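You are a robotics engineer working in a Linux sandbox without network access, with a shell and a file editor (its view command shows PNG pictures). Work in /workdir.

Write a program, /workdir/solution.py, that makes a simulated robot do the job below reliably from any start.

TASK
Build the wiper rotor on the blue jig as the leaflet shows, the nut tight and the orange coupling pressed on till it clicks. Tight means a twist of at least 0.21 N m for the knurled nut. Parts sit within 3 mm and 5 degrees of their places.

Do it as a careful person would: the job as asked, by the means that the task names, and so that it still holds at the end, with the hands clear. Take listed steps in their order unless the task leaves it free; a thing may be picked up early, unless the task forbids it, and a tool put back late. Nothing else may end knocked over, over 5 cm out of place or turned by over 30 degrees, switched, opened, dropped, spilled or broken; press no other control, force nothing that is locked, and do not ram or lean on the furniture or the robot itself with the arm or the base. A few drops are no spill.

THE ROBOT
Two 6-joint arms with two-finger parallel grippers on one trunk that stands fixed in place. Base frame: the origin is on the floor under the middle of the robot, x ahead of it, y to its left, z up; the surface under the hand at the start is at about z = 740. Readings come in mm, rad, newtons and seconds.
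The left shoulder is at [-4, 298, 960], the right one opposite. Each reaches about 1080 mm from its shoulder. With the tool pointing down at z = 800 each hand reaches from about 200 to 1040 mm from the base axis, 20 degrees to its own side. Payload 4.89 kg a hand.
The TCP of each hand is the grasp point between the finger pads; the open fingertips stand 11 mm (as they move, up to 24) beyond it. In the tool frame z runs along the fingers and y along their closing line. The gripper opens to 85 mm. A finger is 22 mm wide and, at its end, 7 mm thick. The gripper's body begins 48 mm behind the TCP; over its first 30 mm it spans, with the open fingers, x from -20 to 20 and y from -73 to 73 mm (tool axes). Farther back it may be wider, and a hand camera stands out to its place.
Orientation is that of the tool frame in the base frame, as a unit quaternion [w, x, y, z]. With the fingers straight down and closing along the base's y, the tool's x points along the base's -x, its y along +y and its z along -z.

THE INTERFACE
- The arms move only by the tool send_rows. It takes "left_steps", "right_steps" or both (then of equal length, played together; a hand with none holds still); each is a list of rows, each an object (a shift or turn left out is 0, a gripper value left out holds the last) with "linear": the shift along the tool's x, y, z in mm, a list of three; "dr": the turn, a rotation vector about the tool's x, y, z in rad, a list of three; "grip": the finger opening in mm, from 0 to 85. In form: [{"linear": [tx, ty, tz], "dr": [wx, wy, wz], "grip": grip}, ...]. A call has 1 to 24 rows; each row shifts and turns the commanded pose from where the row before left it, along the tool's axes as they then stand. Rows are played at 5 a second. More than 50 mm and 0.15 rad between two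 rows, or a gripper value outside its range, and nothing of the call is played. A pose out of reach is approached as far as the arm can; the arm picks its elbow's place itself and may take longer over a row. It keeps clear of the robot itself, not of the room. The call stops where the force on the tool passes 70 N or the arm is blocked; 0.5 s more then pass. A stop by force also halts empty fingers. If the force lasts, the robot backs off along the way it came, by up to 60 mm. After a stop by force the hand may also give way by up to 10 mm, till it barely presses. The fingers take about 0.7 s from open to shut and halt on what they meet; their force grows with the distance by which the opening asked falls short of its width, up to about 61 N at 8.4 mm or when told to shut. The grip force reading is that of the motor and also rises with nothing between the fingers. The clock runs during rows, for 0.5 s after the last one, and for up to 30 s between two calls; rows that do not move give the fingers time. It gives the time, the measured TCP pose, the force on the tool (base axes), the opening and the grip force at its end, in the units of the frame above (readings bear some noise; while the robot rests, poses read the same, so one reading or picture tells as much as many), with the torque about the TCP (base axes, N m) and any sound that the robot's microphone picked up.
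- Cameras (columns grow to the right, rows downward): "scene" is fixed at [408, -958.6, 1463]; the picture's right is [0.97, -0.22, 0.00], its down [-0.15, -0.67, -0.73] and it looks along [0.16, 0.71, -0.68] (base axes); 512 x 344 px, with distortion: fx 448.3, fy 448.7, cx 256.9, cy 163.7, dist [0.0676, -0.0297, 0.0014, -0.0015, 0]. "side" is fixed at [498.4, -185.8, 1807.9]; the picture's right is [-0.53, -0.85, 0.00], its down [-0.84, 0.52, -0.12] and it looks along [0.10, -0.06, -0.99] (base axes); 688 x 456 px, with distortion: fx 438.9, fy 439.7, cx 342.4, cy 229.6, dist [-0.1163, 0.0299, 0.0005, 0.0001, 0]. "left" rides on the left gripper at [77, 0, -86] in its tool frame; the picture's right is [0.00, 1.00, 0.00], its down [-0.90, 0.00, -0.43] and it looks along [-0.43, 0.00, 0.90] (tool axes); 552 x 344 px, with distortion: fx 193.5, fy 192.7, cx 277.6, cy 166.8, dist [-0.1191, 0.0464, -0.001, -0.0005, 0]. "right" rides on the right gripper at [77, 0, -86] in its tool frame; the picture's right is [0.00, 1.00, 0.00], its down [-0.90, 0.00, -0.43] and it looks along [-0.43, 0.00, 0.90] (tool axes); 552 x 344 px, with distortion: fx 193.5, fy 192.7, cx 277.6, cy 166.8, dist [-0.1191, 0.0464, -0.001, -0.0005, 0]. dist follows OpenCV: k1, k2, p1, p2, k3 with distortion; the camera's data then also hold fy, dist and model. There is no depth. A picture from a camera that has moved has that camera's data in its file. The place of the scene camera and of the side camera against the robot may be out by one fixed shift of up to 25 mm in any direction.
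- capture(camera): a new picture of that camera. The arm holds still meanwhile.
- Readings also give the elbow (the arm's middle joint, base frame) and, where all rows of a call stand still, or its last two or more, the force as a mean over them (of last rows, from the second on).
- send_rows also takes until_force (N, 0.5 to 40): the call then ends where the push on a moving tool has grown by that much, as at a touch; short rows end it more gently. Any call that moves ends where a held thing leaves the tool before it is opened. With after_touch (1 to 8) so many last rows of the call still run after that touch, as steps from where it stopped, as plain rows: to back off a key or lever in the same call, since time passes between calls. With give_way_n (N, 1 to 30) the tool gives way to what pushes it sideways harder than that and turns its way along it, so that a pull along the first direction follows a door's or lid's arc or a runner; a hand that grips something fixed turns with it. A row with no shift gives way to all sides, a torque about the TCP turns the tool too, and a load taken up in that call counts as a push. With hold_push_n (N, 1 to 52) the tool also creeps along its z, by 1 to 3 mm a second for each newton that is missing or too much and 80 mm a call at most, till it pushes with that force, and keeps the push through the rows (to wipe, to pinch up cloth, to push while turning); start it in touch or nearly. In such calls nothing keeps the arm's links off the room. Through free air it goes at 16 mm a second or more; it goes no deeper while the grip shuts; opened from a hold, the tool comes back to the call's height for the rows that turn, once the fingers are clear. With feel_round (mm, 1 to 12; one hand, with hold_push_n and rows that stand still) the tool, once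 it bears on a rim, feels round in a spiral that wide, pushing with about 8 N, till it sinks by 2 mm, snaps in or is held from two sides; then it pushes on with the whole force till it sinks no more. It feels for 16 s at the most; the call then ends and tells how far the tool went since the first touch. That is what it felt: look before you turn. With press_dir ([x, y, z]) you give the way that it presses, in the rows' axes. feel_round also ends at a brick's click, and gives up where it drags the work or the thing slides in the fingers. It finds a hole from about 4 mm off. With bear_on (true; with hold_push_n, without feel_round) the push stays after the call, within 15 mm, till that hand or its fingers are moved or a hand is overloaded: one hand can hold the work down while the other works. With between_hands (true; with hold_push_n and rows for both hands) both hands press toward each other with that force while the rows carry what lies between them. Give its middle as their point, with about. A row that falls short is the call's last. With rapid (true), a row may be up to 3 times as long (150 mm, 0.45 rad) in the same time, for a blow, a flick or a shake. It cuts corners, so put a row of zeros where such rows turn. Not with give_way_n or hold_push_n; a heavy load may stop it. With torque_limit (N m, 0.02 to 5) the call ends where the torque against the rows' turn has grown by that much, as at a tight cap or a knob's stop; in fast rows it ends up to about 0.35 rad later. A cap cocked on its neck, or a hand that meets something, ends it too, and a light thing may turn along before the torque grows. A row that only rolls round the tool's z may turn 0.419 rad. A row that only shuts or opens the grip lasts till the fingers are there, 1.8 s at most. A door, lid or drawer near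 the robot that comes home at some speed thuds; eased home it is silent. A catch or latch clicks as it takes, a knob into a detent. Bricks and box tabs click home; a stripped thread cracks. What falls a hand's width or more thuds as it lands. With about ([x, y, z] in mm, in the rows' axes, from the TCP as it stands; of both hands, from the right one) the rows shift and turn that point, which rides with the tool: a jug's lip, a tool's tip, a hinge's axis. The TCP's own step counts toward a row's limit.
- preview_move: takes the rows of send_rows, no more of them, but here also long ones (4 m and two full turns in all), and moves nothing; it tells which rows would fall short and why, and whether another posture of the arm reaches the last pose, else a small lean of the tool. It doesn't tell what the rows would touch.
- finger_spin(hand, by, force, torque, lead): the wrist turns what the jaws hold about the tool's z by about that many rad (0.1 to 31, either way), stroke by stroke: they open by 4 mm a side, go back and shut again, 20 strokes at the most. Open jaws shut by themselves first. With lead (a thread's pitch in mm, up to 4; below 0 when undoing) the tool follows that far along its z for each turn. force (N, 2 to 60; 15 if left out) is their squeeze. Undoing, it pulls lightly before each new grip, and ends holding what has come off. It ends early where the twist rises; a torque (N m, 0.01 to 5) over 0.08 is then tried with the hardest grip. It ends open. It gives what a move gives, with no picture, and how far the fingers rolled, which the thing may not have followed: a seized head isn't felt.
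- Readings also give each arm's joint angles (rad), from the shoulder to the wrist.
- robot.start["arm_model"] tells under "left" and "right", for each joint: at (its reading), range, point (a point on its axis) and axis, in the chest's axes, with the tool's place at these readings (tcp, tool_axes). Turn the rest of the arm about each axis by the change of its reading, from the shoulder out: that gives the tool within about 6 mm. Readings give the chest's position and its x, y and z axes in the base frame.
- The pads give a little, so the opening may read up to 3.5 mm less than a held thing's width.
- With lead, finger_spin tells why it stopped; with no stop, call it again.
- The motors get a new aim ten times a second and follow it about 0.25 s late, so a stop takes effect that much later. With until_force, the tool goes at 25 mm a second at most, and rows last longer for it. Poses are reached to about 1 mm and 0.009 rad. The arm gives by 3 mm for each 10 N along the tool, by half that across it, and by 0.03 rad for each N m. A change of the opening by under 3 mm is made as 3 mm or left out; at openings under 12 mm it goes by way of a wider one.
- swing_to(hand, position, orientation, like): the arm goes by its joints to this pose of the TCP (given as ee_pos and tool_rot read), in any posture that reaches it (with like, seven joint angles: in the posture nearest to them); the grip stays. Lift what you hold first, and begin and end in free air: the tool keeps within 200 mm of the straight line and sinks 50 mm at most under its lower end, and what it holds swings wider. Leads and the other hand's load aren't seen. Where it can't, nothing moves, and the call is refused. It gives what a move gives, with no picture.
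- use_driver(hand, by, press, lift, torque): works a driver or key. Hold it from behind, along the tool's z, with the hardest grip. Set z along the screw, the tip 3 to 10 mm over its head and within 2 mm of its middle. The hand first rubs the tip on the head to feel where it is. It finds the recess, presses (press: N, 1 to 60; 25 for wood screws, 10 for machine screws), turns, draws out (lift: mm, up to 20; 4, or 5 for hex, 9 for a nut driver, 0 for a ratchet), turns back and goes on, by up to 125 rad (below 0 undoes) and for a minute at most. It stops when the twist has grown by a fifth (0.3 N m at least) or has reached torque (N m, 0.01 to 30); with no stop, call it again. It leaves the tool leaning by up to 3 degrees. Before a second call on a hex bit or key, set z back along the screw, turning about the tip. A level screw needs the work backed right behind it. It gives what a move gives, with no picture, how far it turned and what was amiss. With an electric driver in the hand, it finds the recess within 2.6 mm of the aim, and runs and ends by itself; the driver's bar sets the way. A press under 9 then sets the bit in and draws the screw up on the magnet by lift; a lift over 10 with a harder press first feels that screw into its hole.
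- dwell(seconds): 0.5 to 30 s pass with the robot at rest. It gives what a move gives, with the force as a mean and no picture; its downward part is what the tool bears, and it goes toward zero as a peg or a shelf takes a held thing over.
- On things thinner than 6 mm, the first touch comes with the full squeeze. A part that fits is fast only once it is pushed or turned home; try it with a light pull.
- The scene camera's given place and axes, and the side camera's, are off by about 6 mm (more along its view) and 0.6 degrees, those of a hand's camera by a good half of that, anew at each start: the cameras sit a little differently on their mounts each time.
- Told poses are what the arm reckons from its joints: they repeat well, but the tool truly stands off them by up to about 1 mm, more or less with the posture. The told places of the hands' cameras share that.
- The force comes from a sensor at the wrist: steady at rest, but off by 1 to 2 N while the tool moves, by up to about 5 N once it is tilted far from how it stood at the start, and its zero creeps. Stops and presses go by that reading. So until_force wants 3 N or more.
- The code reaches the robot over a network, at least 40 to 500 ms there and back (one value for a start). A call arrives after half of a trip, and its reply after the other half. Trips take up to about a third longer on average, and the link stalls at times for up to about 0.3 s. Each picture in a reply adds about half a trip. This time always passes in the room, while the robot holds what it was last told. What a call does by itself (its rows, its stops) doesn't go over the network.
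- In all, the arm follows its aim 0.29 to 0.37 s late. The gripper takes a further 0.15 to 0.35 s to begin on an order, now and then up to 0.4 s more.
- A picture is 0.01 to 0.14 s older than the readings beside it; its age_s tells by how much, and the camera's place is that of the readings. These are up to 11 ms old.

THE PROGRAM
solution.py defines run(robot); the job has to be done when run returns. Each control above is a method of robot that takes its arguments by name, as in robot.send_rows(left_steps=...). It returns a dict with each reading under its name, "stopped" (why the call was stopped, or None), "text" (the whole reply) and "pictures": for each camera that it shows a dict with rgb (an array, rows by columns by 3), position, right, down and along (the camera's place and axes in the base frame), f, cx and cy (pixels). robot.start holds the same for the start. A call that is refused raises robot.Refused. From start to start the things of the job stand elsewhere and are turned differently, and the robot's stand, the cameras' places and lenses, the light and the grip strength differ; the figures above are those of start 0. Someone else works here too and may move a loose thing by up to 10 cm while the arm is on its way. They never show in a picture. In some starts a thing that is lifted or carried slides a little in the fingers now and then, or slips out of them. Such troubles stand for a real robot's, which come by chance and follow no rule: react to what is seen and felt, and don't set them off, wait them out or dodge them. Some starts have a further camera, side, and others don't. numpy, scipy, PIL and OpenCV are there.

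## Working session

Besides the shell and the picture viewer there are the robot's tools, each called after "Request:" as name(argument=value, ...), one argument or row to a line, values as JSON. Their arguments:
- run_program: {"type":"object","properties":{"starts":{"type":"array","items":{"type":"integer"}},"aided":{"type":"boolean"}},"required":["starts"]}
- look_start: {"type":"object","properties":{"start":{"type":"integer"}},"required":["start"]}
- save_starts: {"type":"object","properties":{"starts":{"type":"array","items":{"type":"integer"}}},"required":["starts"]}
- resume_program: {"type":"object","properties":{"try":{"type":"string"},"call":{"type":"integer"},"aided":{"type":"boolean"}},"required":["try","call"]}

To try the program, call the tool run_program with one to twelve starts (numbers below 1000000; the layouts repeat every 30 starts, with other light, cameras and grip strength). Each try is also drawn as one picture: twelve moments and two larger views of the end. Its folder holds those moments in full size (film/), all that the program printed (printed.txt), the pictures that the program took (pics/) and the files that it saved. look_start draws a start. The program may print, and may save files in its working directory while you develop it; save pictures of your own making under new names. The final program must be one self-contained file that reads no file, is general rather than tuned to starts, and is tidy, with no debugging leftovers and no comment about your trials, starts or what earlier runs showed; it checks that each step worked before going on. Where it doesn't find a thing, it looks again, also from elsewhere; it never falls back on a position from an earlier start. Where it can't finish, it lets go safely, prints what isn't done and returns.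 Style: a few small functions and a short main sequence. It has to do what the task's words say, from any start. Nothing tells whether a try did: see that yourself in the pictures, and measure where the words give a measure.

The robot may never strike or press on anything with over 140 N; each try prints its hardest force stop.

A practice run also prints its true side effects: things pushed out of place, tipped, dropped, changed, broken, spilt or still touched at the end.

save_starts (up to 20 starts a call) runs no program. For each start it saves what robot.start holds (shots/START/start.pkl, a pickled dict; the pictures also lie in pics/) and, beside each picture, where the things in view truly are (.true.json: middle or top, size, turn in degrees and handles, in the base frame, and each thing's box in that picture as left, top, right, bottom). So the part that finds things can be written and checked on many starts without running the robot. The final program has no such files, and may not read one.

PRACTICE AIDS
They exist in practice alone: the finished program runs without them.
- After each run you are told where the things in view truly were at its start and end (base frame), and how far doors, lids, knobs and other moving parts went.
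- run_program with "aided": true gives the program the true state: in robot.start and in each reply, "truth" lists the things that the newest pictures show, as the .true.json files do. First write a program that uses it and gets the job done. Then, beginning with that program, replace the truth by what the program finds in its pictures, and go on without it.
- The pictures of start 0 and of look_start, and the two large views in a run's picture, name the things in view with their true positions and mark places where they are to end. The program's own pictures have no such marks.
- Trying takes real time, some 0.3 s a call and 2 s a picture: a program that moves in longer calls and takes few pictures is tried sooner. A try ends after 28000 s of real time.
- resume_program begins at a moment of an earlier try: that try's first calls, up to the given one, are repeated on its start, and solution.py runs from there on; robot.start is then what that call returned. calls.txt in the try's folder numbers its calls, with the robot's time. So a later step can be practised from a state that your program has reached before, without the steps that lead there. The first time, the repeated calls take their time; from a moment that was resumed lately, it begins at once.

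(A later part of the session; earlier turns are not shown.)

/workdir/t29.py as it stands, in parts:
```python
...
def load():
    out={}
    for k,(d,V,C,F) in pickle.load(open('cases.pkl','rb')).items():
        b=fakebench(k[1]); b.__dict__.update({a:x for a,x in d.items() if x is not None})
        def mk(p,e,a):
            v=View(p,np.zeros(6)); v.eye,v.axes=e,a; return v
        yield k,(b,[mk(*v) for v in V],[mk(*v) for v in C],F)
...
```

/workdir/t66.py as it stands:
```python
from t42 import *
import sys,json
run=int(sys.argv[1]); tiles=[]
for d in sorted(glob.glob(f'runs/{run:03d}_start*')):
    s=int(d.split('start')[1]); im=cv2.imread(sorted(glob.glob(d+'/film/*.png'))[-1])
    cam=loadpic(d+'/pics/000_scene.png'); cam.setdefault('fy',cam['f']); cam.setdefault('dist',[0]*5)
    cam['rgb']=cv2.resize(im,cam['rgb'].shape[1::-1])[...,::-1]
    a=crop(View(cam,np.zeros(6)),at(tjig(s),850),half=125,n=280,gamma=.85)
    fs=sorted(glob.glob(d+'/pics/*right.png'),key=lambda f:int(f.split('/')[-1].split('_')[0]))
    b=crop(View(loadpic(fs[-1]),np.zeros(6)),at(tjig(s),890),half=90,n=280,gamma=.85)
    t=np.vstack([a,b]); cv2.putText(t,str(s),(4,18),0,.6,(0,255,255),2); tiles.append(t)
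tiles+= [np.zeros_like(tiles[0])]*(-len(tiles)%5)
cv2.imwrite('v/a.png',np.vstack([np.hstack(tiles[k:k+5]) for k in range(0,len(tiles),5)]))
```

Request:
run_program(
  starts=[330,331,332,333,334,335,336,337,338,339],
)

```text
start 330: the program ran to its end; ended at 1343 s after 673 calls; force stops 0; side effects: none; picture: runs/040_start330/film.png
truly, at the start (base frame, mm): rotor shaft middle [556.0, -111.0, 832.0], turned 154.0 degrees; guide rod middle [865.0, -205.0, 811.0], turned -90.0 degrees; thrust bush middle [862.0, -370.0, 746.0], turned -103.0 degrees; wiper roller middle [657.0, -133.0, 756.0], turned -4.0 degrees; wiper roller middle [564.0, -588.0, 756.0], turned -176.0 degrees; wiper roller middle [541.0, -500.0, 756.0], turned -165.0 degrees; guide rod middle [865.0, -250.0, 811.0], turned -90.0 degrees; thrust bush middle [516.0, -373.0, 746.0], turned -72.0 degrees; wiper roller middle [472.0, -321.0, 756.0], turned 108.0 degrees; wiper roller middle [871.0, -461.0, 756.0], turned 50.0 degrees; wiper roller middle [722.0, -484.0, 756.0], turned -118.0 degrees; guide rod middle [865.0, -295.0, 811.0], turned -90.0 degrees; thrust bush middle [798.0, -336.0, 746.0], turned 141.0 degrees; wiper roller middle [805.0, -415.0, 756.0], turned -14.0 degrees; wiper roller middle [618.0, -354.0, 756.0], turned -91.0 degrees; wiper roller middle [543.0, -308.0, 756.0], turned 1.0 degrees
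truly, at the end (base frame, mm): rotor shaft middle [719.0, -260.0, 842.0], turned 151.0 degrees; guide rod middle [700.0, -209.0, 821.0], turned -123.0 degrees; thrust bush middle [700.0, -209.0, 772.0], turned 54.0 degrees; wiper roller middle [772.0, -250.0, 794.0], turned 5.0 degrees; wiper roller middle [702.0, -293.0, 858.0], turned -122.0 degrees; wiper roller middle [699.0, -210.0, 858.0], turned -162.0 degrees; guide rod middle [773.0, -249.0, 821.0], turned -132.0 degrees; thrust bush middle [701.0, -292.0, 772.0], turned -167.0 degrees; wiper roller middle [700.0, -210.0, 826.0], turned -147.0 degrees; wiper roller middle [773.0, -250.0, 858.0], turned 66.0 degrees; wiper roller middle [702.0, -292.0, 826.0], turned 158.0 degrees; guide rod middle [702.0, -292.0, 821.0], turned -66.0 degrees; thrust bush middle [772.0, -249.0, 772.0], turned 74.0 degrees; wiper roller middle [772.0, -250.0, 826.0], turned 15.0 degrees; wiper roller middle [699.0, -209.0, 794.0], turned 21.0 degrees; wiper roller middle [701.0, -292.0, 794.0], turned -91.0 degrees
The rotor is built, the nut is tight and the coupling has clicked.

start 331: the program ran to its end; ended at 1984 s after 1201 calls; force stops 0; side effects: none; picture: runs/040_start331/film.png
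truly, at the start (base frame, mm): rotor shaft middle [545.0, 0.0, 832.0], turned -20.0 degrees; guide rod middle [765.0, -155.0, 811.0], turned -90.0 degrees; thrust bush middle [539.0, -239.0, 746.0], turned 179.0 degrees; wiper roller middle [535.0, -302.0, 756.0], turned -115.0 degrees; wiper roller middle [589.0, -526.0, 756.0], turned -166.0 degrees; wiper roller middle [580.0, -350.0, 756.0], turned 150.0 degrees; guide rod middle [765.0, -200.0, 811.0], turned -90.0 degrees; thrust bush middle [678.0, -358.0, 746.0], turned -62.0 degrees; wiper roller middle [714.0, -236.0, 756.0], turned -59.0 degrees; wiper roller middle [619.0, -411.0, 756.0], turned 83.0 degrees; wiper roller middle [453.0, -213.0, 756.0], turned -165.0 degrees; guide rod middle [765.0, -245.0, 811.0], turned -90.0 degrees; thrust bush middle [496.0, -418.0, 746.0], turned -158.0 degrees; wiper roller middle [493.0, -504.0, 756.0], turned 7.0 degrees; wiper roller middle [368.0, -422.0, 756.0], turned -169.0 degrees; wiper roller middle [617.0, -294.0, 756.0], turned 163.0 degrees
truly, at the end (base frame, mm): rotor shaft middle [637.0, -200.0, 842.0], turned -90.0 degrees; guide rod middle [601.0, -158.0, 821.0], turned -124.0 degrees; thrust bush middle [673.0, -201.0, 772.0], turned 70.0 degrees; wiper roller middle [673.0, -201.0, 794.0], turned -89.0 degrees; wiper roller middle [601.0, -241.0, 826.0], turned 121.0 degrees; wiper roller middle [601.0, -241.0, 794.0], turned 22.0 degrees; guide rod middle [673.0, -200.0, 821.0], turned -126.0 degrees; thrust bush middle [601.0, -158.0, 772.0], turned -61.0 degrees; wiper roller middle [601.0, -157.0, 794.0], turned 65.0 degrees; wiper roller middle [673.0, -200.0, 826.0], turned 122.0 degrees; wiper roller middle [674.0, -201.0,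 858.0], turned -131.0 degrees; guide rod middle [601.0, -241.0, 821.0], turned -65.0 degrees; thrust bush middle [601.0, -241.0, 772.0], turned 131.0 degrees; wiper roller middle [600.0, -242.0, 858.0], turned 59.0 degrees; wiper roller middle [601.0, -158.0, 858.0], turned -160.0 degrees; wiper roller middle [601.0, -158.0, 826.0], turned 173.0 degrees
It seems that the rod slipped out of the fingers; looking again.
It seems that the bush slipped out of the fingers; looking again.
It seems that the bush slipped out of the fingers; looking again.
It seems that the bush slipped out of the fingers; looking again.
It seems that the roller slipped out of the fingers; looking again.
It seems that the roller slipped out of the fingers; looking again.
The rotor is built, the nut is tight and the coupling has clicked.

start 332: the program ran to its end; ended at 1377 s after 719 calls; force stops 0; side effects: none; picture: runs/040_start332/film.png
truly, at the start (base frame, mm): rotor shaft middle [590.0, -140.0, 832.0], turned 141.0 degrees; guide rod middle [865.0, -205.0, 811.0], turned -90.0 degrees; thrust bush middle [859.0, -370.0, 746.0], turned 67.0 degrees; wiper roller middle [686.0, -489.0, 756.0], turned 71.0 degrees; wiper roller middle [820.0, -229.0, 756.0], turned 15.0 degrees; wiper roller middle [556.0, -348.0, 756.0], turned 137.0 degrees; guide rod middle [865.0, -250.0, 811.0], turned -90.0 degrees; thrust bush middle [677.0, -544.0, 746.0], turned -76.0 degrees; wiper roller middle [827.0, -603.0, 756.0], turned 67.0 degrees; wiper roller middle [710.0, -370.0, 756.0], turned -159.0 degrees; wiper roller middle [810.0, -543.0, 756.0], turned 3.0 degrees; guide rod middle [865.0, -295.0, 811.0], turned -90.0 degrees; thrust bush middle [864.0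, -124.0, 746.0], turned 57.0 degrees; wiper roller middle [663.0, -614.0, 756.0], turned 69.0 degrees; wiper roller middle [768.0, -341.0, 756.0], turned -43.0 degrees; wiper roller middle [612.0, -616.0, 756.0], turned 92.0 degrees
truly, at the end (base frame, mm): rotor shaft middle [719.0, -260.0, 842.0], turned 150.0 degrees; guide rod middle [701.0, -208.0, 821.0], turned -124.0 degrees; thrust bush middle [773.0, -250.0, 772.0], turned 30.0 degrees; wiper roller middle [702.0, -208.0, 826.0], turned -178.0 degrees; wiper roller middle [701.0, -290.0, 794.0], turned -99.0 degrees; wiper roller middle [773.0, -249.0, 826.0], turned 165.0 degrees; guide rod middle [773.0, -250.0, 821.0], turned -131.0 degrees; thrust bush middle [701.0, -290.0, 772.0], turned -139.0 degrees; wiper roller middle [773.0, -249.0, 858.0], turned 89.0 degrees; wiper roller middle [702.0, -208.0, 794.0], turned -94.0 degrees; wiper roller middle [701.0, -290.0, 826.0], turned -75.0 degrees; guide rod middle [701.0, -291.0, 821.0], turned -64.0 degrees; thrust bush middle [701.0, -208.0, 772.0], turned 123.0 degrees; wiper roller middle [701.0, -207.0, 858.0], turned 77.0 degrees; wiper roller middle [772.0, -250.0, 794.0], turned -139.0 degrees; wiper roller middle [700.0, -290.0, 858.0], turned 144.0 degrees
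The rotor is built, the nut is tight and the coupling has clicked.

start 333: the program ran to its end; ended at 1203 s after 674 calls; force stops 0; side effects: none; picture: runs/040_start333/film.png
truly, at the start (base frame, mm): rotor shaft middle [384.0, -195.0, 832.0], turned 95.0 degrees; guide rod middle [765.0, -255.0, 811.0], turned -90.0 degrees; thrust bush middle [428.0, -702.0, 746.0], turned -107.0 degrees; wiper roller middle [540.0, -176.0, 756.0], turned 149.0 degrees; wiper roller middle [510.0, -578.0, 756.0], turned -46.0 degrees; wiper roller middle [563.0, -538.0, 756.0], turned -67.0 degrees; guide rod middle [765.0, -300.0, 811.0], turned -90.0 degrees; thrust bush middle [554.0, -455.0, 746.0], turned -16.0 degrees; wiper roller middle [673.0, -426.0, 756.0], turned 121.0 degrees; wiper roller middle [613.0, -395.0, 756.0], turned 117.0 degrees; wiper roller middle [719.0, -479.0, 756.0], turned -164.0 degrees; guide rod middle [765.0, -345.0, 811.0], turned -90.0 degrees; thrust bush middle [588.0, -122.0, 746.0], turned 151.0 degrees; wiper roller middle [652.0, -534.0, 756.0], turned 96.0 degrees; wiper roller middle [660.0, -626.0, 756.0], turned -85.0 degrees; wiper roller middle [487.0, -512.0, 756.0], turned 116.0 degrees
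truly, at the end (base frame, mm): rotor shaft middle [619.0, -289.0, 842.0], turned 31.0 degrees; guide rod middle [601.0, -259.0, 821.0], turned -114.0 degrees; thrust bush middle [602.0, -342.0, 772.0], turned -141.0 degrees; wiper roller middle [601.0, -258.0, 794.0], turned -124.0 degrees; wiper roller middle [601.0, -259.0, 858.0], turned -30.0 degrees; wiper roller middle [673.0, -299.0, 858.0], turned -37.0 degrees; guide rod middle [673.0, -299.0, 821.0], turned -46.0 degrees; thrust bush middle [673.0, -299.0, 772.0], turned -4.0 degrees; wiper roller middle [673.0, -300.0, 794.0], turned 119.0 degrees; wiper roller middle [602.0, -342.0, 794.0], turned 126.0 degrees; wiper roller middle [673.0, -299.0, 826.0], turned -131.0 degrees; guide rod middle [602.0, -342.0, 821.0], turned -58.0 degrees; thrust bush middle [601.0, -259.0, 772.0], turned -131.0 degrees; wiper roller middle [603.0, -342.0, 826.0], turned 22.0 degrees; wiper roller middle [602.0, -343.0, 858.0], turned -31.0 degrees; wiper roller middle [600.0, -259.0, 826.0], turned -120.0 degrees
The rotor is built, the nut is tight and the coupling has clicked.

start 334: the program ran to its end; ended at 1239 s after 653 calls; force stops 0; side effects: none; picture: runs/040_start334/film.png
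truly, at the start (base frame, mm): rotor shaft middle [533.0, -40.0, 832.0], turned -103.0 degrees; guide rod middle [815.0, -155.0, 811.0], turned -90.0 degrees; thrust bush middle [658.0, -330.0, 746.0], turned -34.0 degrees; wiper roller middle [444.0, -313.0, 756.0], turned -101.0 degrees; wiper roller middle [557.0, -462.0, 756.0], turned -88.0 degrees; wiper roller middle [817.0, -376.0, 756.0], turned -49.0 degrees; guide rod middle [815.0, -200.0, 811.0], turned -90.0 degrees; thrust bush middle [705.0, -373.0, 746.0], turned 31.0 degrees; wiper roller middle [428.0, -461.0, 756.0], turned 143.0 degrees; wiper roller middle [572.0, -291.0, 756.0], turned 64.0 degrees; wiper roller middle [444.0, -565.0, 756.0], turned 121.0 degrees; guide rod middle [815.0, -245.0, 811.0], turned -90.0 degrees; thrust bush middle [495.0, -345.0, 746.0], turned 111.0 degrees; wiper roller middle [749.0, -314.0, 756.0], turned -39.0 degrees; wiper roller middle [587.0, -588.0, 756.0], turned 4.0 degrees; wiper roller middle [642.0, -396.0, 756.0], turned -149.0 degrees
truly, at the end (base frame, mm): rotor shaft middle [687.0, -200.0, 842.0], turned -89.0 degrees; guide rod middle [650.0, -159.0, 821.0], turned -121.0 degrees; thrust bush middle [723.0, -199.0, 772.0], turned 1.0 degrees; wiper roller middle [650.0, -160.0, 826.0], turned 4.0 degrees; wiper roller middle [653.0, -243.0, 826.0], turned -164.0 degrees; wiper roller middle [723.0, -198.0, 826.0], turned -25.0 degrees; guide rod middle [723.0, -199.0, 821.0], turned -126.0 degrees; thrust bush middle [651.0, -158.0, 772.0], turned 151.0 degrees; wiper roller middle [723.0, -198.0, 858.0], turned 180.0 degrees; wiper roller middle [650.0, -159.0, 794.0], turned 165.0 degrees; wiper roller middle [653.0, -243.0, 858.0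], turned -177.0 degrees; guide rod middle [652.0, -242.0, 821.0], turned -65.0 degrees; thrust bush middle [652.0, -242.0, 772.0], turned 19.0 degrees; wiper roller middle [722.0, -198.0, 794.0], turned -24.0 degrees; wiper roller middle [649.0, -159.0, 858.0], turned 11.0 degrees; wiper roller middle [653.0, -242.0, 794.0], turned 132.0 degrees
The rotor is built, the nut is tight and the coupling has clicked.

start 335: the program ran to its end; ended at 1394 s after 704 calls; force stops 0; side effects: none; picture: runs/040_start335/film.png
truly, at the start (base frame, mm): rotor shaft middle [606.0, -55.0, 832.0], turned 73.0 degrees; guide rod middle [765.0, -155.0, 811.0], turned -90.0 degrees; thrust bush middle [424.0, -189.0, 746.0], turned -50.0 degrees; wiper roller middle [715.0, -86.0, 756.0], turned 159.0 degrees; wiper roller middle [632.0, -387.0, 756.0], turned 96.0 degrees; wiper roller middle [432.0, -387.0, 756.0], turned -95.0 degrees; guide rod middle [765.0, -200.0, 811.0], turned -90.0 degrees; thrust bush middle [680.0, -359.0, 746.0], turned -138.0 degrees; wiper roller middle [539.0, -398.0, 756.0], turned -157.0 degrees; wiper roller middle [713.0, -138.0, 756.0], turned -21.0 degrees; wiper roller middle [655.0, -519.0, 756.0], turned -45.0 degrees; guide rod middle [765.0, -245.0, 811.0], turned -90.0 degrees; thrust bush middle [417.0, -443.0, 746.0], turned -105.0 degrees; wiper roller middle [563.0, -603.0, 756.0], turned -5.0 degrees; wiper roller middle [500.0, -323.0, 756.0], turned 67.0 degrees; wiper roller middle [635.0, -469.0, 756.0], turned -109.0 degrees
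truly, at the end (base frame, mm): rotor shaft middle [619.0, -189.0, 842.0], turned 30.0 degrees; guide rod middle [601.0, -159.0, 821.0], turned -118.0 degrees; thrust bush middle [601.0, -159.0, 772.0], turned 26.0 degrees; wiper roller middle [601.0, -159.0, 794.0], turned -122.0 degrees; wiper roller middle [673.0, -201.0, 826.0], turned 129.0 degrees; wiper roller middle [601.0, -242.0, 826.0], turned -174.0 degrees; guide rod middle [673.0, -200.0, 821.0], turned -127.0 degrees; thrust bush middle [673.0, -200.0, 772.0], turned -120.0 degrees; wiper roller middle [601.0, -159.0, 826.0], turned -42.0 degrees; wiper roller middle [673.0, -200.0, 794.0], turned -20.0 degrees; wiper roller middle [601.0, -159.0, 858.0], turned -45.0 degrees; guide rod middle [601.0, -241.0, 821.0], turned -67.0 degrees; thrust bush middle [601.0, -241.0, 772.0], turned -170.0 degrees; wiper roller middle [601.0, -242.0, 858.0], turned 55.0 degrees; wiper roller middle [602.0, -241.0, 794.0], turned -21.0 degrees; wiper roller middle [672.0, -200.0, 858.0], turned -86.0 degrees
It seems that the fingers did not close on the bush; looking again.
The rotor is built, the nut is tight and the coupling has clicked.

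start 336: the program ran to its end; ended at 1605 s after 753 calls; force stops 0; side effects: none; picture: runs/040_start336/film.png
truly, at the start (base frame, mm): rotor shaft middle [644.0, -103.0, 832.0], turned -60.0 degrees; guide rod middle [965.0, -155.0, 811.0], turned -90.0 degrees; thrust bush middle [833.0, -311.0, 746.0], turned -92.0 degrees; wiper roller middle [1021.0, -498.0, 756.0], turned -78.0 degrees; wiper roller middle [771.0, -545.0, 756.0], turned -142.0 degrees; wiper roller middle [955.0, -392.0, 756.0], turned 49.0 degrees; guide rod middle [965.0, -200.0, 811.0], turned -90.0 degrees; thrust bush middle [894.0, -345.0, 746.0], turned 158.0 degrees; wiper roller middle [820.0, -488.0, 756.0], turned -36.0 degrees; wiper roller middle [918.0, -261.0, 756.0], turned -166.0 degrees; wiper roller middle [823.0, -352.0, 756.0], turned 76.0 degrees; guide rod middle [965.0, -245.0, 811.0], turned -90.0 degrees; thrust bush middle [909.0, -151.0, 746.0], turned 79.0 degrees; wiper roller middle [705.0, -225.0, 756.0], turned -117.0 degrees; wiper roller middle [614.0, -473.0, 756.0], turned -4.0 degrees; wiper roller middle [833.0, -423.0, 756.0], turned -67.0 degrees
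truly, at the end (base frame, mm): rotor shaft middle [837.0, -200.0, 842.0], turned -90.0 degrees; guide rod middle [800.0, -158.0, 821.0], turned -99.0 degrees; thrust bush middle [873.0, -198.0, 772.0], turned -154.0 degrees; wiper roller middle [801.0, -241.0, 858.0], turned -42.0 degrees; wiper roller middle [800.0, -158.0, 858.0], turned -142.0 degrees; wiper roller middle [872.0, -199.0, 858.0], turned 67.0 degrees; guide rod middle [873.0, -199.0, 821.0], turned -49.0 degrees; thrust bush middle [801.0, -241.0, 772.0], turned 63.0 degrees; wiper roller middle [801.0, -158.0, 826.0], turned 81.0 degrees; wiper roller middle [872.0, -199.0, 826.0], turned -139.0 degrees; wiper roller middle [873.0, -198.0, 794.0], turned 116.0 degrees; guide rod middle [801.0, -241.0, 821.0], turned -88.0 degrees; thrust bush middle [801.0, -158.0, 772.0], turned 135.0 degrees; wiper roller middle [800.0, -159.0, 794.0], turned -31.0 degrees; wiper roller middle [801.0, -240.0, 826.0], turned -84.0 degrees; wiper roller middle [801.0, -241.0, 794.0], turned -160.0 degrees
The rotor is built, the nut is tight and the coupling has clicked.

start 337: the program ran to its end; ended at 1217 s after 674 calls; force stops 0; side effects: none; picture: runs/040_start337/film.png
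truly, at the start (base frame, mm): rotor shaft middle [524.0, 163.0, 832.0], turned 36.0 degrees; guide rod middle [765.0, -155.0, 811.0], turned -90.0 degrees; thrust bush middle [841.0, -388.0, 746.0], turned -83.0 degrees; wiper roller middle [652.0, -301.0, 756.0], turned 102.0 degrees; wiper roller middle [787.0, -493.0, 756.0], turned -110.0 degrees; wiper roller middle [661.0, -594.0, 756.0], turned 24.0 degrees; guide rod middle [765.0, -200.0, 811.0], turned -90.0 degrees; thrust bush middle [710.0, -89.0, 746.0], turned -6.0 degrees; wiper roller middle [512.0, -313.0, 756.0], turned 63.0 degrees; wiper roller middle [488.0, -379.0, 756.0], turned 169.0 degrees; wiper roller middle [759.0, -416.0, 756.0], turned -26.0 degrees; guide rod middle [765.0, -245.0, 811.0], turned -90.0 degrees; thrust bush middle [388.0, -207.0, 746.0], turned -27.0 degrees; wiper roller middle [654.0, -79.0, 756.0], turned -143.0 degrees; wiper roller middle [537.0, -503.0, 756.0], turned 27.0 degrees; wiper roller middle [627.0, -510.0, 756.0], turned 68.0 degrees
truly, at the end (base frame, mm): rotor shaft middle [619.0, -189.0, 842.0], turned 29.0 degrees; guide rod middle [601.0, -158.0, 821.0], turned -120.0 degrees; thrust bush middle [600.0, -242.0, 772.0], turned -68.0 degrees; wiper roller middle [673.0, -201.0, 794.0], turned 32.0 degrees; wiper roller middle [672.0, -201.0, 858.0], turned -88.0 degrees; wiper roller middle [601.0, -242.0, 858.0], turned 77.0 degrees; guide rod middle [673.0, -201.0, 821.0], turned -129.0 degrees; thrust bush middle [673.0, -201.0, 772.0], turned 23.0 degrees; wiper roller middle [601.0, -241.0, 794.0], turned -34.0 degrees; wiper roller middle [601.0, -159.0, 826.0], turned -76.0 degrees; wiper roller middle [673.0, -201.0, 826.0],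 turned 9.0 degrees; guide rod middle [601.0, -241.0, 821.0], turned -71.0 degrees; thrust bush middle [601.0, -159.0, 772.0], turned 42.0 degrees; wiper roller middle [601.0, -159.0, 794.0], turned -73.0 degrees; wiper roller middle [601.0, -242.0, 826.0], turned -54.0 degrees; wiper roller middle [601.0, -159.0, 858.0], turned 68.0 degrees
The rotor is built, the nut is tight and the coupling has clicked.

start 338: the program ran to its end; ended at 1191 s after 658 calls; force stops 0; side effects: none; picture: runs/040_start338/film.png
truly, at the start (base frame, mm): rotor shaft middle [564.0, -88.0, 832.0], turned 134.0 degrees; guide rod middle [815.0, -155.0, 811.0], turned -90.0 degrees; thrust bush middle [574.0, -440.0, 746.0], turned 86.0 degrees; wiper roller middle [437.0, -482.0, 756.0], turned -137.0 degrees; wiper roller middle [510.0, -442.0, 756.0], turned 4.0 degrees; wiper roller middle [769.0, -293.0, 756.0], turned 69.0 degrees; guide rod middle [815.0, -200.0, 811.0], turned -90.0 degrees; thrust bush middle [674.0, -464.0, 746.0], turned 30.0 degrees; wiper roller middle [758.0, -361.0, 756.0], turned -11.0 degrees; wiper roller middle [525.0, -241.0, 756.0], turned 26.0 degrees; wiper roller middle [576.0, -275.0, 756.0], turned -143.0 degrees; guide rod middle [815.0, -245.0, 811.0], turned -90.0 degrees; thrust bush middle [822.0, -343.0, 746.0], turned -164.0 degrees; wiper roller middle [476.0, -236.0, 756.0], turned -146.0 degrees; wiper roller middle [654.0, -531.0, 756.0], turned 150.0 degrees; wiper roller middle [685.0, -411.0, 756.0], turned -1.0 degrees
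truly, at the end (base frame, mm): rotor shaft middle [669.0, -210.0, 842.0], turned 149.0 degrees; guide rod middle [652.0, -158.0, 821.0], turned -121.0 degrees; thrust bush middle [652.0, -158.0, 772.0], turned -151.0 degrees; wiper roller middle [650.0, -242.0, 858.0], turned -84.0 degrees; wiper roller middle [723.0, -200.0, 858.0], turned 32.0 degrees; wiper roller middle [722.0, -201.0, 794.0], turned 96.0 degrees; guide rod middle [723.0, -201.0, 821.0], turned -132.0 degrees; thrust bush middle [650.0, -241.0, 772.0], turned -53.0 degrees; wiper roller middle [722.0, -201.0, 826.0], turned 17.0 degrees; wiper roller middle [650.0, -242.0, 794.0], turned -96.0 degrees; wiper roller middle [651.0, -158.0, 794.0], turned -39.0 degrees; guide rod middle [650.0, -241.0, 821.0], turned -64.0 degrees; thrust bush middle [723.0, -200.0, 772.0], turned -144.0 degrees; wiper roller middle [652.0, -159.0, 826.0], turned -58.0 degrees; wiper roller middle [652.0, -158.0, 858.0], turned 142.0 degrees; wiper roller middle [651.0, -241.0, 826.0], turned -82.0 degrees
The rotor is built, the nut is tight and the coupling has clicked.

start 339: the program ran to its end; ended at 1366 s after 847 calls; force stops 0; side effects: none; picture: runs/040_start339/film.png
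truly, at the start (base frame, mm): rotor shaft middle [567.0, -50.0, 832.0], turned 124.0 degrees; guide rod middle [815.0, -155.0, 811.0], turned -90.0 degrees; thrust bush middle [767.0, -198.0, 746.0], turned 120.0 degrees; wiper roller middle [742.0, -348.0, 756.0], turned 11.0 degrees; wiper roller middle [681.0, -364.0, 756.0], turned 109.0 degrees; wiper roller middle [622.0, -351.0, 756.0], turned -63.0 degrees; guide rod middle [815.0, -200.0, 811.0], turned -90.0 degrees; thrust bush middle [650.0, -295.0, 746.0], turned 132.0 degrees; wiper roller middle [754.0, -476.0, 756.0], turned -106.0 degrees; wiper roller middle [847.0, -579.0, 756.0], turned 167.0 degrees; wiper roller middle [731.0, -300.0, 756.0], turned -18.0 degrees; guide rod middle [815.0, -245.0, 811.0], turned -90.0 degrees; thrust bush middle [640.0, -424.0, 746.0], turned 37.0 degrees; wiper roller middle [823.0, -358.0, 756.0], turned 124.0 degrees; wiper roller middle [642.0, -546.0, 756.0], turned 122.0 degrees; wiper roller middle [583.0, -537.0, 756.0], turned 111.0 degrees
truly, at the end (base frame, mm): rotor shaft middle [669.0, -210.0, 842.0], turned 150.0 degrees; guide rod middle [651.0, -158.0, 821.0], turned -122.0 degrees; thrust bush middle [651.0, -158.0, 772.0], turned -143.0 degrees; wiper roller middle [723.0, -200.0, 826.0], turned 34.0 degrees; wiper roller middle [651.0, -242.0, 794.0], turned 16.0 degrees; wiper roller middle [651.0, -158.0, 794.0], turned 45.0 degrees; guide rod middle [723.0, -200.0, 821.0], turned -132.0 degrees; thrust bush middle [723.0, -200.0, 772.0], turned 61.0 degrees; wiper roller middle [652.0, -242.0, 826.0], turned 171.0 degrees; wiper roller middle [651.0, -158.0, 858.0], turned 168.0 degrees; wiper roller middle [724.0, -200.0, 794.0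], turned -78.0 degrees; guide rod middle [651.0, -242.0, 821.0], turned -65.0 degrees; thrust bush middle [651.0, -241.0, 772.0], turned -61.0 degrees; wiper roller middle [651.0, -159.0, 826.0], turned -128.0 degrees; wiper roller middle [651.0, -243.0, 858.0], turned 174.0 degrees; wiper roller middle [722.0, -200.0, 858.0], turned 146.0 degrees
It seems that the roller is no longer where it was; looking again.
It seems that the spider slipped out of the fingers; looking again.
It seems that the spider slipped out of the fingers; looking again.
The rotor is built, the nut is tight and the coupling has clicked.
```

```bash
cd /workdir && python3 t66.py 40; ls runs/040_start331 | head; tail -5 runs/040_start331/calls.txt | cut -c1-300; grep -c . runs/040_start331/calls.txt; for s in 330 331 332 333 334 335 336 337 338 339; do echo $s $(grep -i -c "thud" runs/040_start$s/calls.txt) $(grep -i -c "snap" runs/040_start$s/calls.txt) $(grep -c finger_spin runs/040_start$s/calls.txt); done; grep finger_spin runs/040_start330/calls.txt | cut -c1-400
```

```text
calls.txt
film
film.png
pics
printed.txt
solution.py
1197 1978.3 s send_rows
1198 1979.3 s send_rows
1199 1980.3 s send_rows
1200 1981.3 s send_rows
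1201 1984.0 s send_rows
1201
330 0 0 3
331 0 0 3
332 0 0 3
333 0 0 3
334 0 0 3
335 0 0 3
336 0 0 3
337 0 0 3
338 0 0 3
339 0 0 3
626 1161.1 s finger_spin
627 1226.9 s finger_spin
628 1262.9 s finger_spin
```

View /workdir/v/a.png

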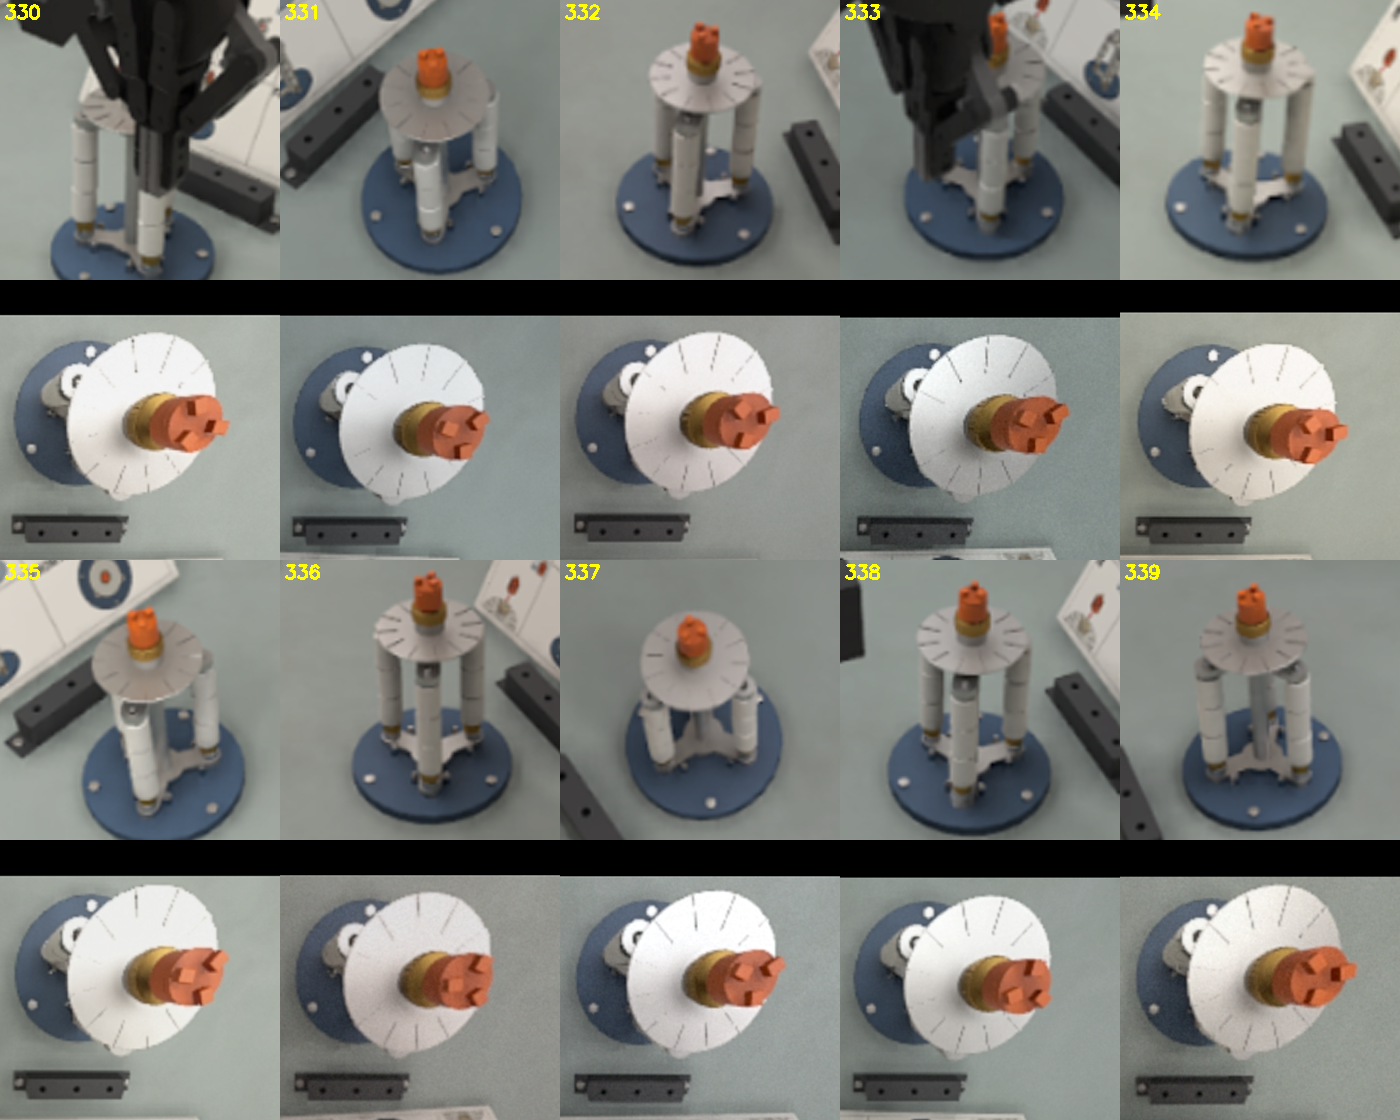

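View /workdir/runs/040_start330/film.png

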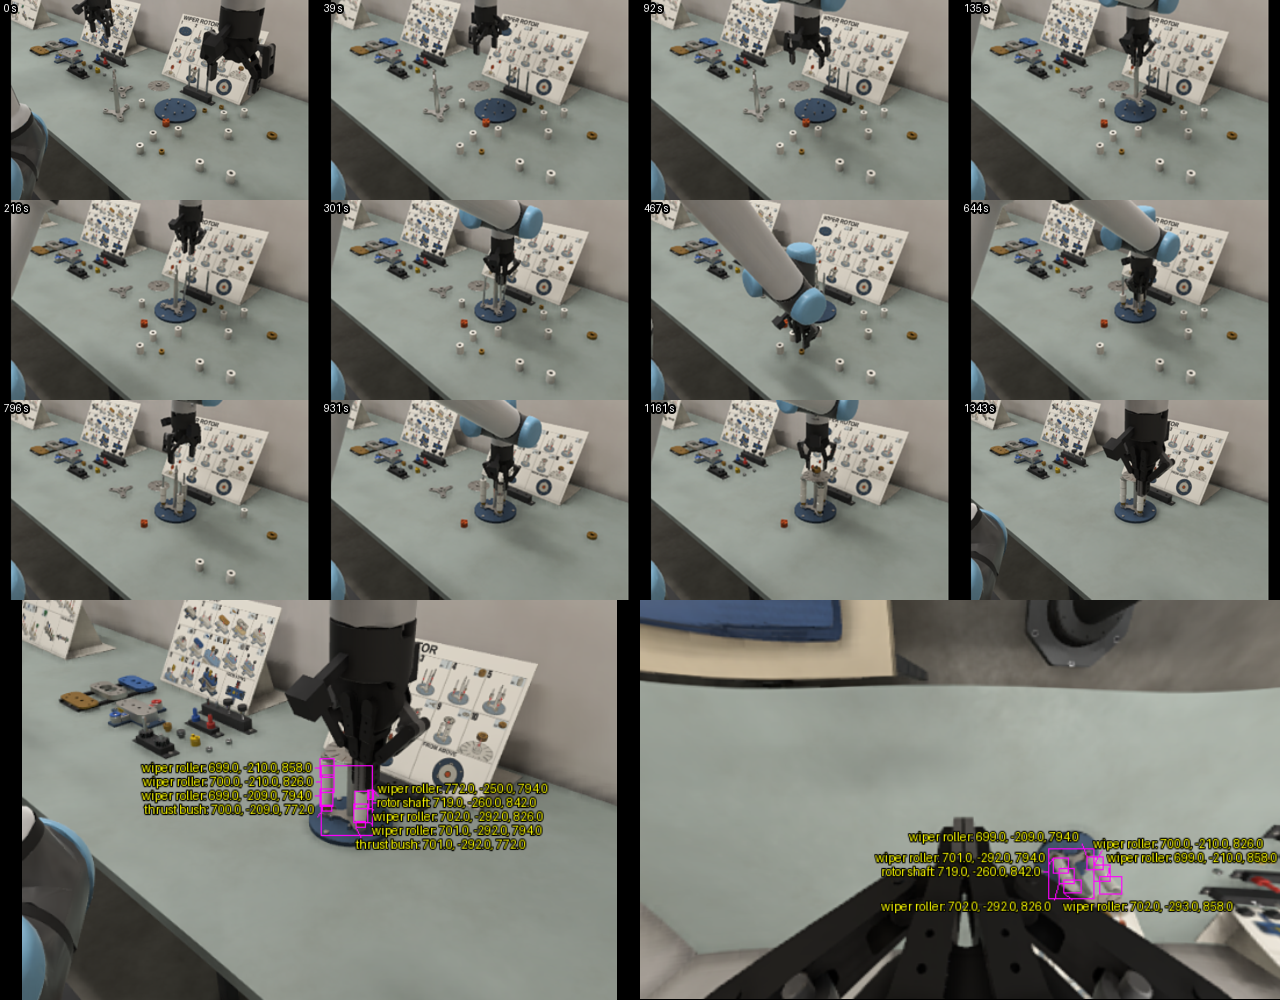

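```bash
cd /workdir && cmp solution.py runs/040_start330/solution.py && echo same; cat runs/040_start335/printed.txt; ls runs/040_start335/pics | head -60 | tr '\n' ' '; echo; awk '{print $1,$2,$4}' runs/040_start335/calls.txt | grep capture | awk '{printf "%s@%s ",$1,$2}' | head -c 1800; echo; ls runs/040_start335/film
```

```text
same
It seems that the fingers did not close on the bush; looking again.
The rotor is built, the nut is tight and the coupling has clicked.
000_left.json 000_left.png 000_right.json 000_right.png 000_scene.json 000_scene.png 000_side.json 000_side.png 004_right.json 004_right.png 007_right.json 007_right.png 011_right.json 011_right.png 015_right.json 015_right.png 019_right.json 019_right.png 023_right.json 023_right.png 027_right.json 027_right.png 031_right.json 031_right.png 034_right.json 034_right.png 036_right.json 036_right.png 038_right.json 038_right.png 041_right.json 041_right.png 043_right.json 043_right.png 045_right.json 045_right.png 051_right.json 051_right.png 055_right.json 055_right.png 060_right.json 060_right.png 067_right.json 067_right.png 085_right.json 085_right.png 087_right.json 087_right.png 089_right.json 089_right.png 092_right.json 092_right.png 118_right.json 118_right.png 121_right.json 121_right.png 123_right.json 123_right.png 125_right.json 125_right.png 
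3@6.0 6@9.3 9@15.7 12@19.7 15@24.9 18@31.8 21@36.1 24@45.2 26@48.4 28@50.8 30@53.1 32@55.5 34@57.8 36@60.0 40@72.3 44@77.2 48@82.2 53@95.4 67@120.2 69@122.0 71@124.7 73@126.6 95@165.6 97@167.4 99@169.3 101@171.1 133@227.9 135@229.8 137@231.7 139@233.5 171@293.0 173@295.9 175@297.7 177@300.5 188@322.8 190@325.5 192@327.4 194@330.1 198@337.3 216@372.7 218@374.7 220@376.6 222@378.4 226@385.4 244@421.4 246@423.3 248@425.1 250@427.0 254@434.3 263@452.3 265@454.6 267@456.8 269@459.1 271@461.3 273@463.6 275@465.8 279@476.1 283@481.0 287@486.0 291@497.1 293@498.9 295@500.8 297@502.6 301@510.4 319@547.2 321@550.0 323@551.8 325@554.6 329@561.3 347@595.6 349@598.3 351@600.1 353@603.0 357@611.8 375@648.4 377@650.4 379@652.2 381@654.1 385@661.2 403@698.5 405@700.3 407@702.2 409@704.0 413@712.2 431@745.5 433@747.4 435@749.2 437@751.1 441@757.9 459@796.4 461@798.4 463@800.4 465@802.2 469@811.2 487@848.0 489@849.9 491@851.7 493@853.5 497@860.1 515@894.6 517@897.4 519@900.2 521@902.0 525@910.5 543@945.6 545@947.4 547@949.2 549@951.1 553@960.0 571@994.9 573@996.8 575@998.6 577@1000.5 581@1008.0 597@1040.9 599@1042.8 601@1044.6 603@1046.4 607@1053.7 623@1084.5 625@1086.3 627@1088.1 629@1090.0 633@1096.4 648@1126.0 650@1128.7 652@1130.5 654@1133.3 668@1329.2 683@1358.1 685@1360.9 687@1362.8 689@1365.6 
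00_0s.png
01_48s.png
02_91s.png
03_150s.png
04_212s.png
05_327s.png
06_452s.png
07_659s.png
08_772s.png
09_949s.png
10_1110s.png
11_1394s.png
```

```bash
cd /workdir && python3 - <<'E'
import glob, os, json
from PIL import Image, ImageDraw
def sheet(run, lo, hi):
    fs=sorted(glob.glob(f'runs/{run}/pics/*_right.png'))
    return [(os.path.basename(f),f) for f in fs if lo<=int(os.path.basename(f)[:3])<=hi]
for run in ['040_start335','040_start339']:
    fs=sorted(glob.glob(f'runs/{run}/pics/*_right.json'))
    out=[]
    for f in fs:
        d=json.load(open(f)); p=d.get('position')
        if p and p[2]<960: out.append((os.path.basename(f)[:3],[round(c) for c in p]))
    print(run,out)
E
```

```text
040_start335 [('051', [494, -158, 936]), ('055', [461, -140, 936]), ('060', [462, -178, 937]), ('234', [604, -351, 893]), ('265', [350, -211, 893]), ('295', [345, -416, 893]), ('321', [495, -158, 936]), ('326', [462, -139, 936]), ('330', [462, -176, 936]), ('345', [306, -370, 892]), ('375', [638, -160, 905]), ('404', [641, -107, 904]), ('434', [426, -314, 905]), ('463', [555, -379, 904]), ('492', [466, -380, 905]), ('521', [357, -368, 904]), ('551', [562, -450, 904]), ('580', [583, -491, 904]), ('609', [502, -557, 904]), ('638', [614, 75, 899]), ('665', [667, -22, 894]), ('691', [666, -410, 893]), ('729', [399, -178, 896])]
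040_start339 [('065', [666, -198, 870]), ('247', [601, -360, 893]), ('277', [451, -199, 894]), ('307', [565, -404, 893]), ('337', [731, -376, 905]), ('367', [547, -340, 905]), ('397', [605, -352, 904]), ('426', [667, -337, 905]), ('455', [747, -346, 904]), ('485', [679, -456, 905]), ('514', [571, -516, 904]), ('558', [518, -498, 905]), ('587', [774, -549, 905]), ('616', [601, -590, 904]), ('645', [486, 104, 899]), ('714', [533, -90, 900]), ('780', [538, -97, 900]), ('807', [663, -78, 894]), ('833', [491, -288, 892]), ('871', [749, -440, 895])]
```

```bash
cd /workdir && python3 - <<'E'
from PIL import Image, ImageDraw
items=[('040_start335','295'),('040_start335','345'),('040_start339','514'),('040_start339','558'),('040_start339','714'),('040_start339','780')]
W=Image.new('RGB',(552*2,344*3))
for k,(r,n) in enumerate(items):
    im=Image.open(f'runs/{r}/pics/{n}_right.png').convert('RGB').resize((552,344))
    ImageDraw.Draw(im).text((4,4),r[-3:]+' '+n,fill=(255,255,0))
    W.paste(im,(552*(k%2),344*(k//2)))
W.save('v/b.png')
E
```

```text
(no output)
```

View /workdir/v/b.png

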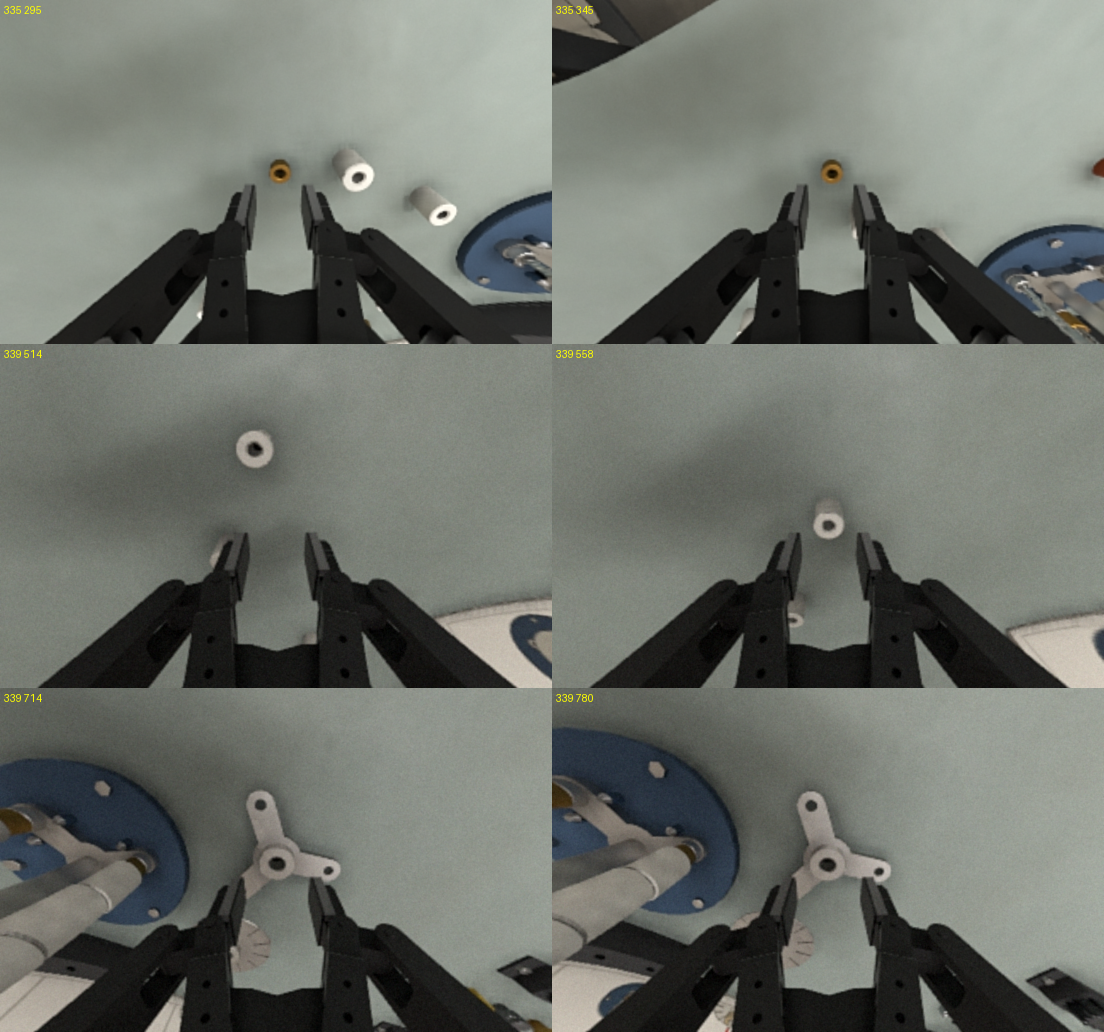

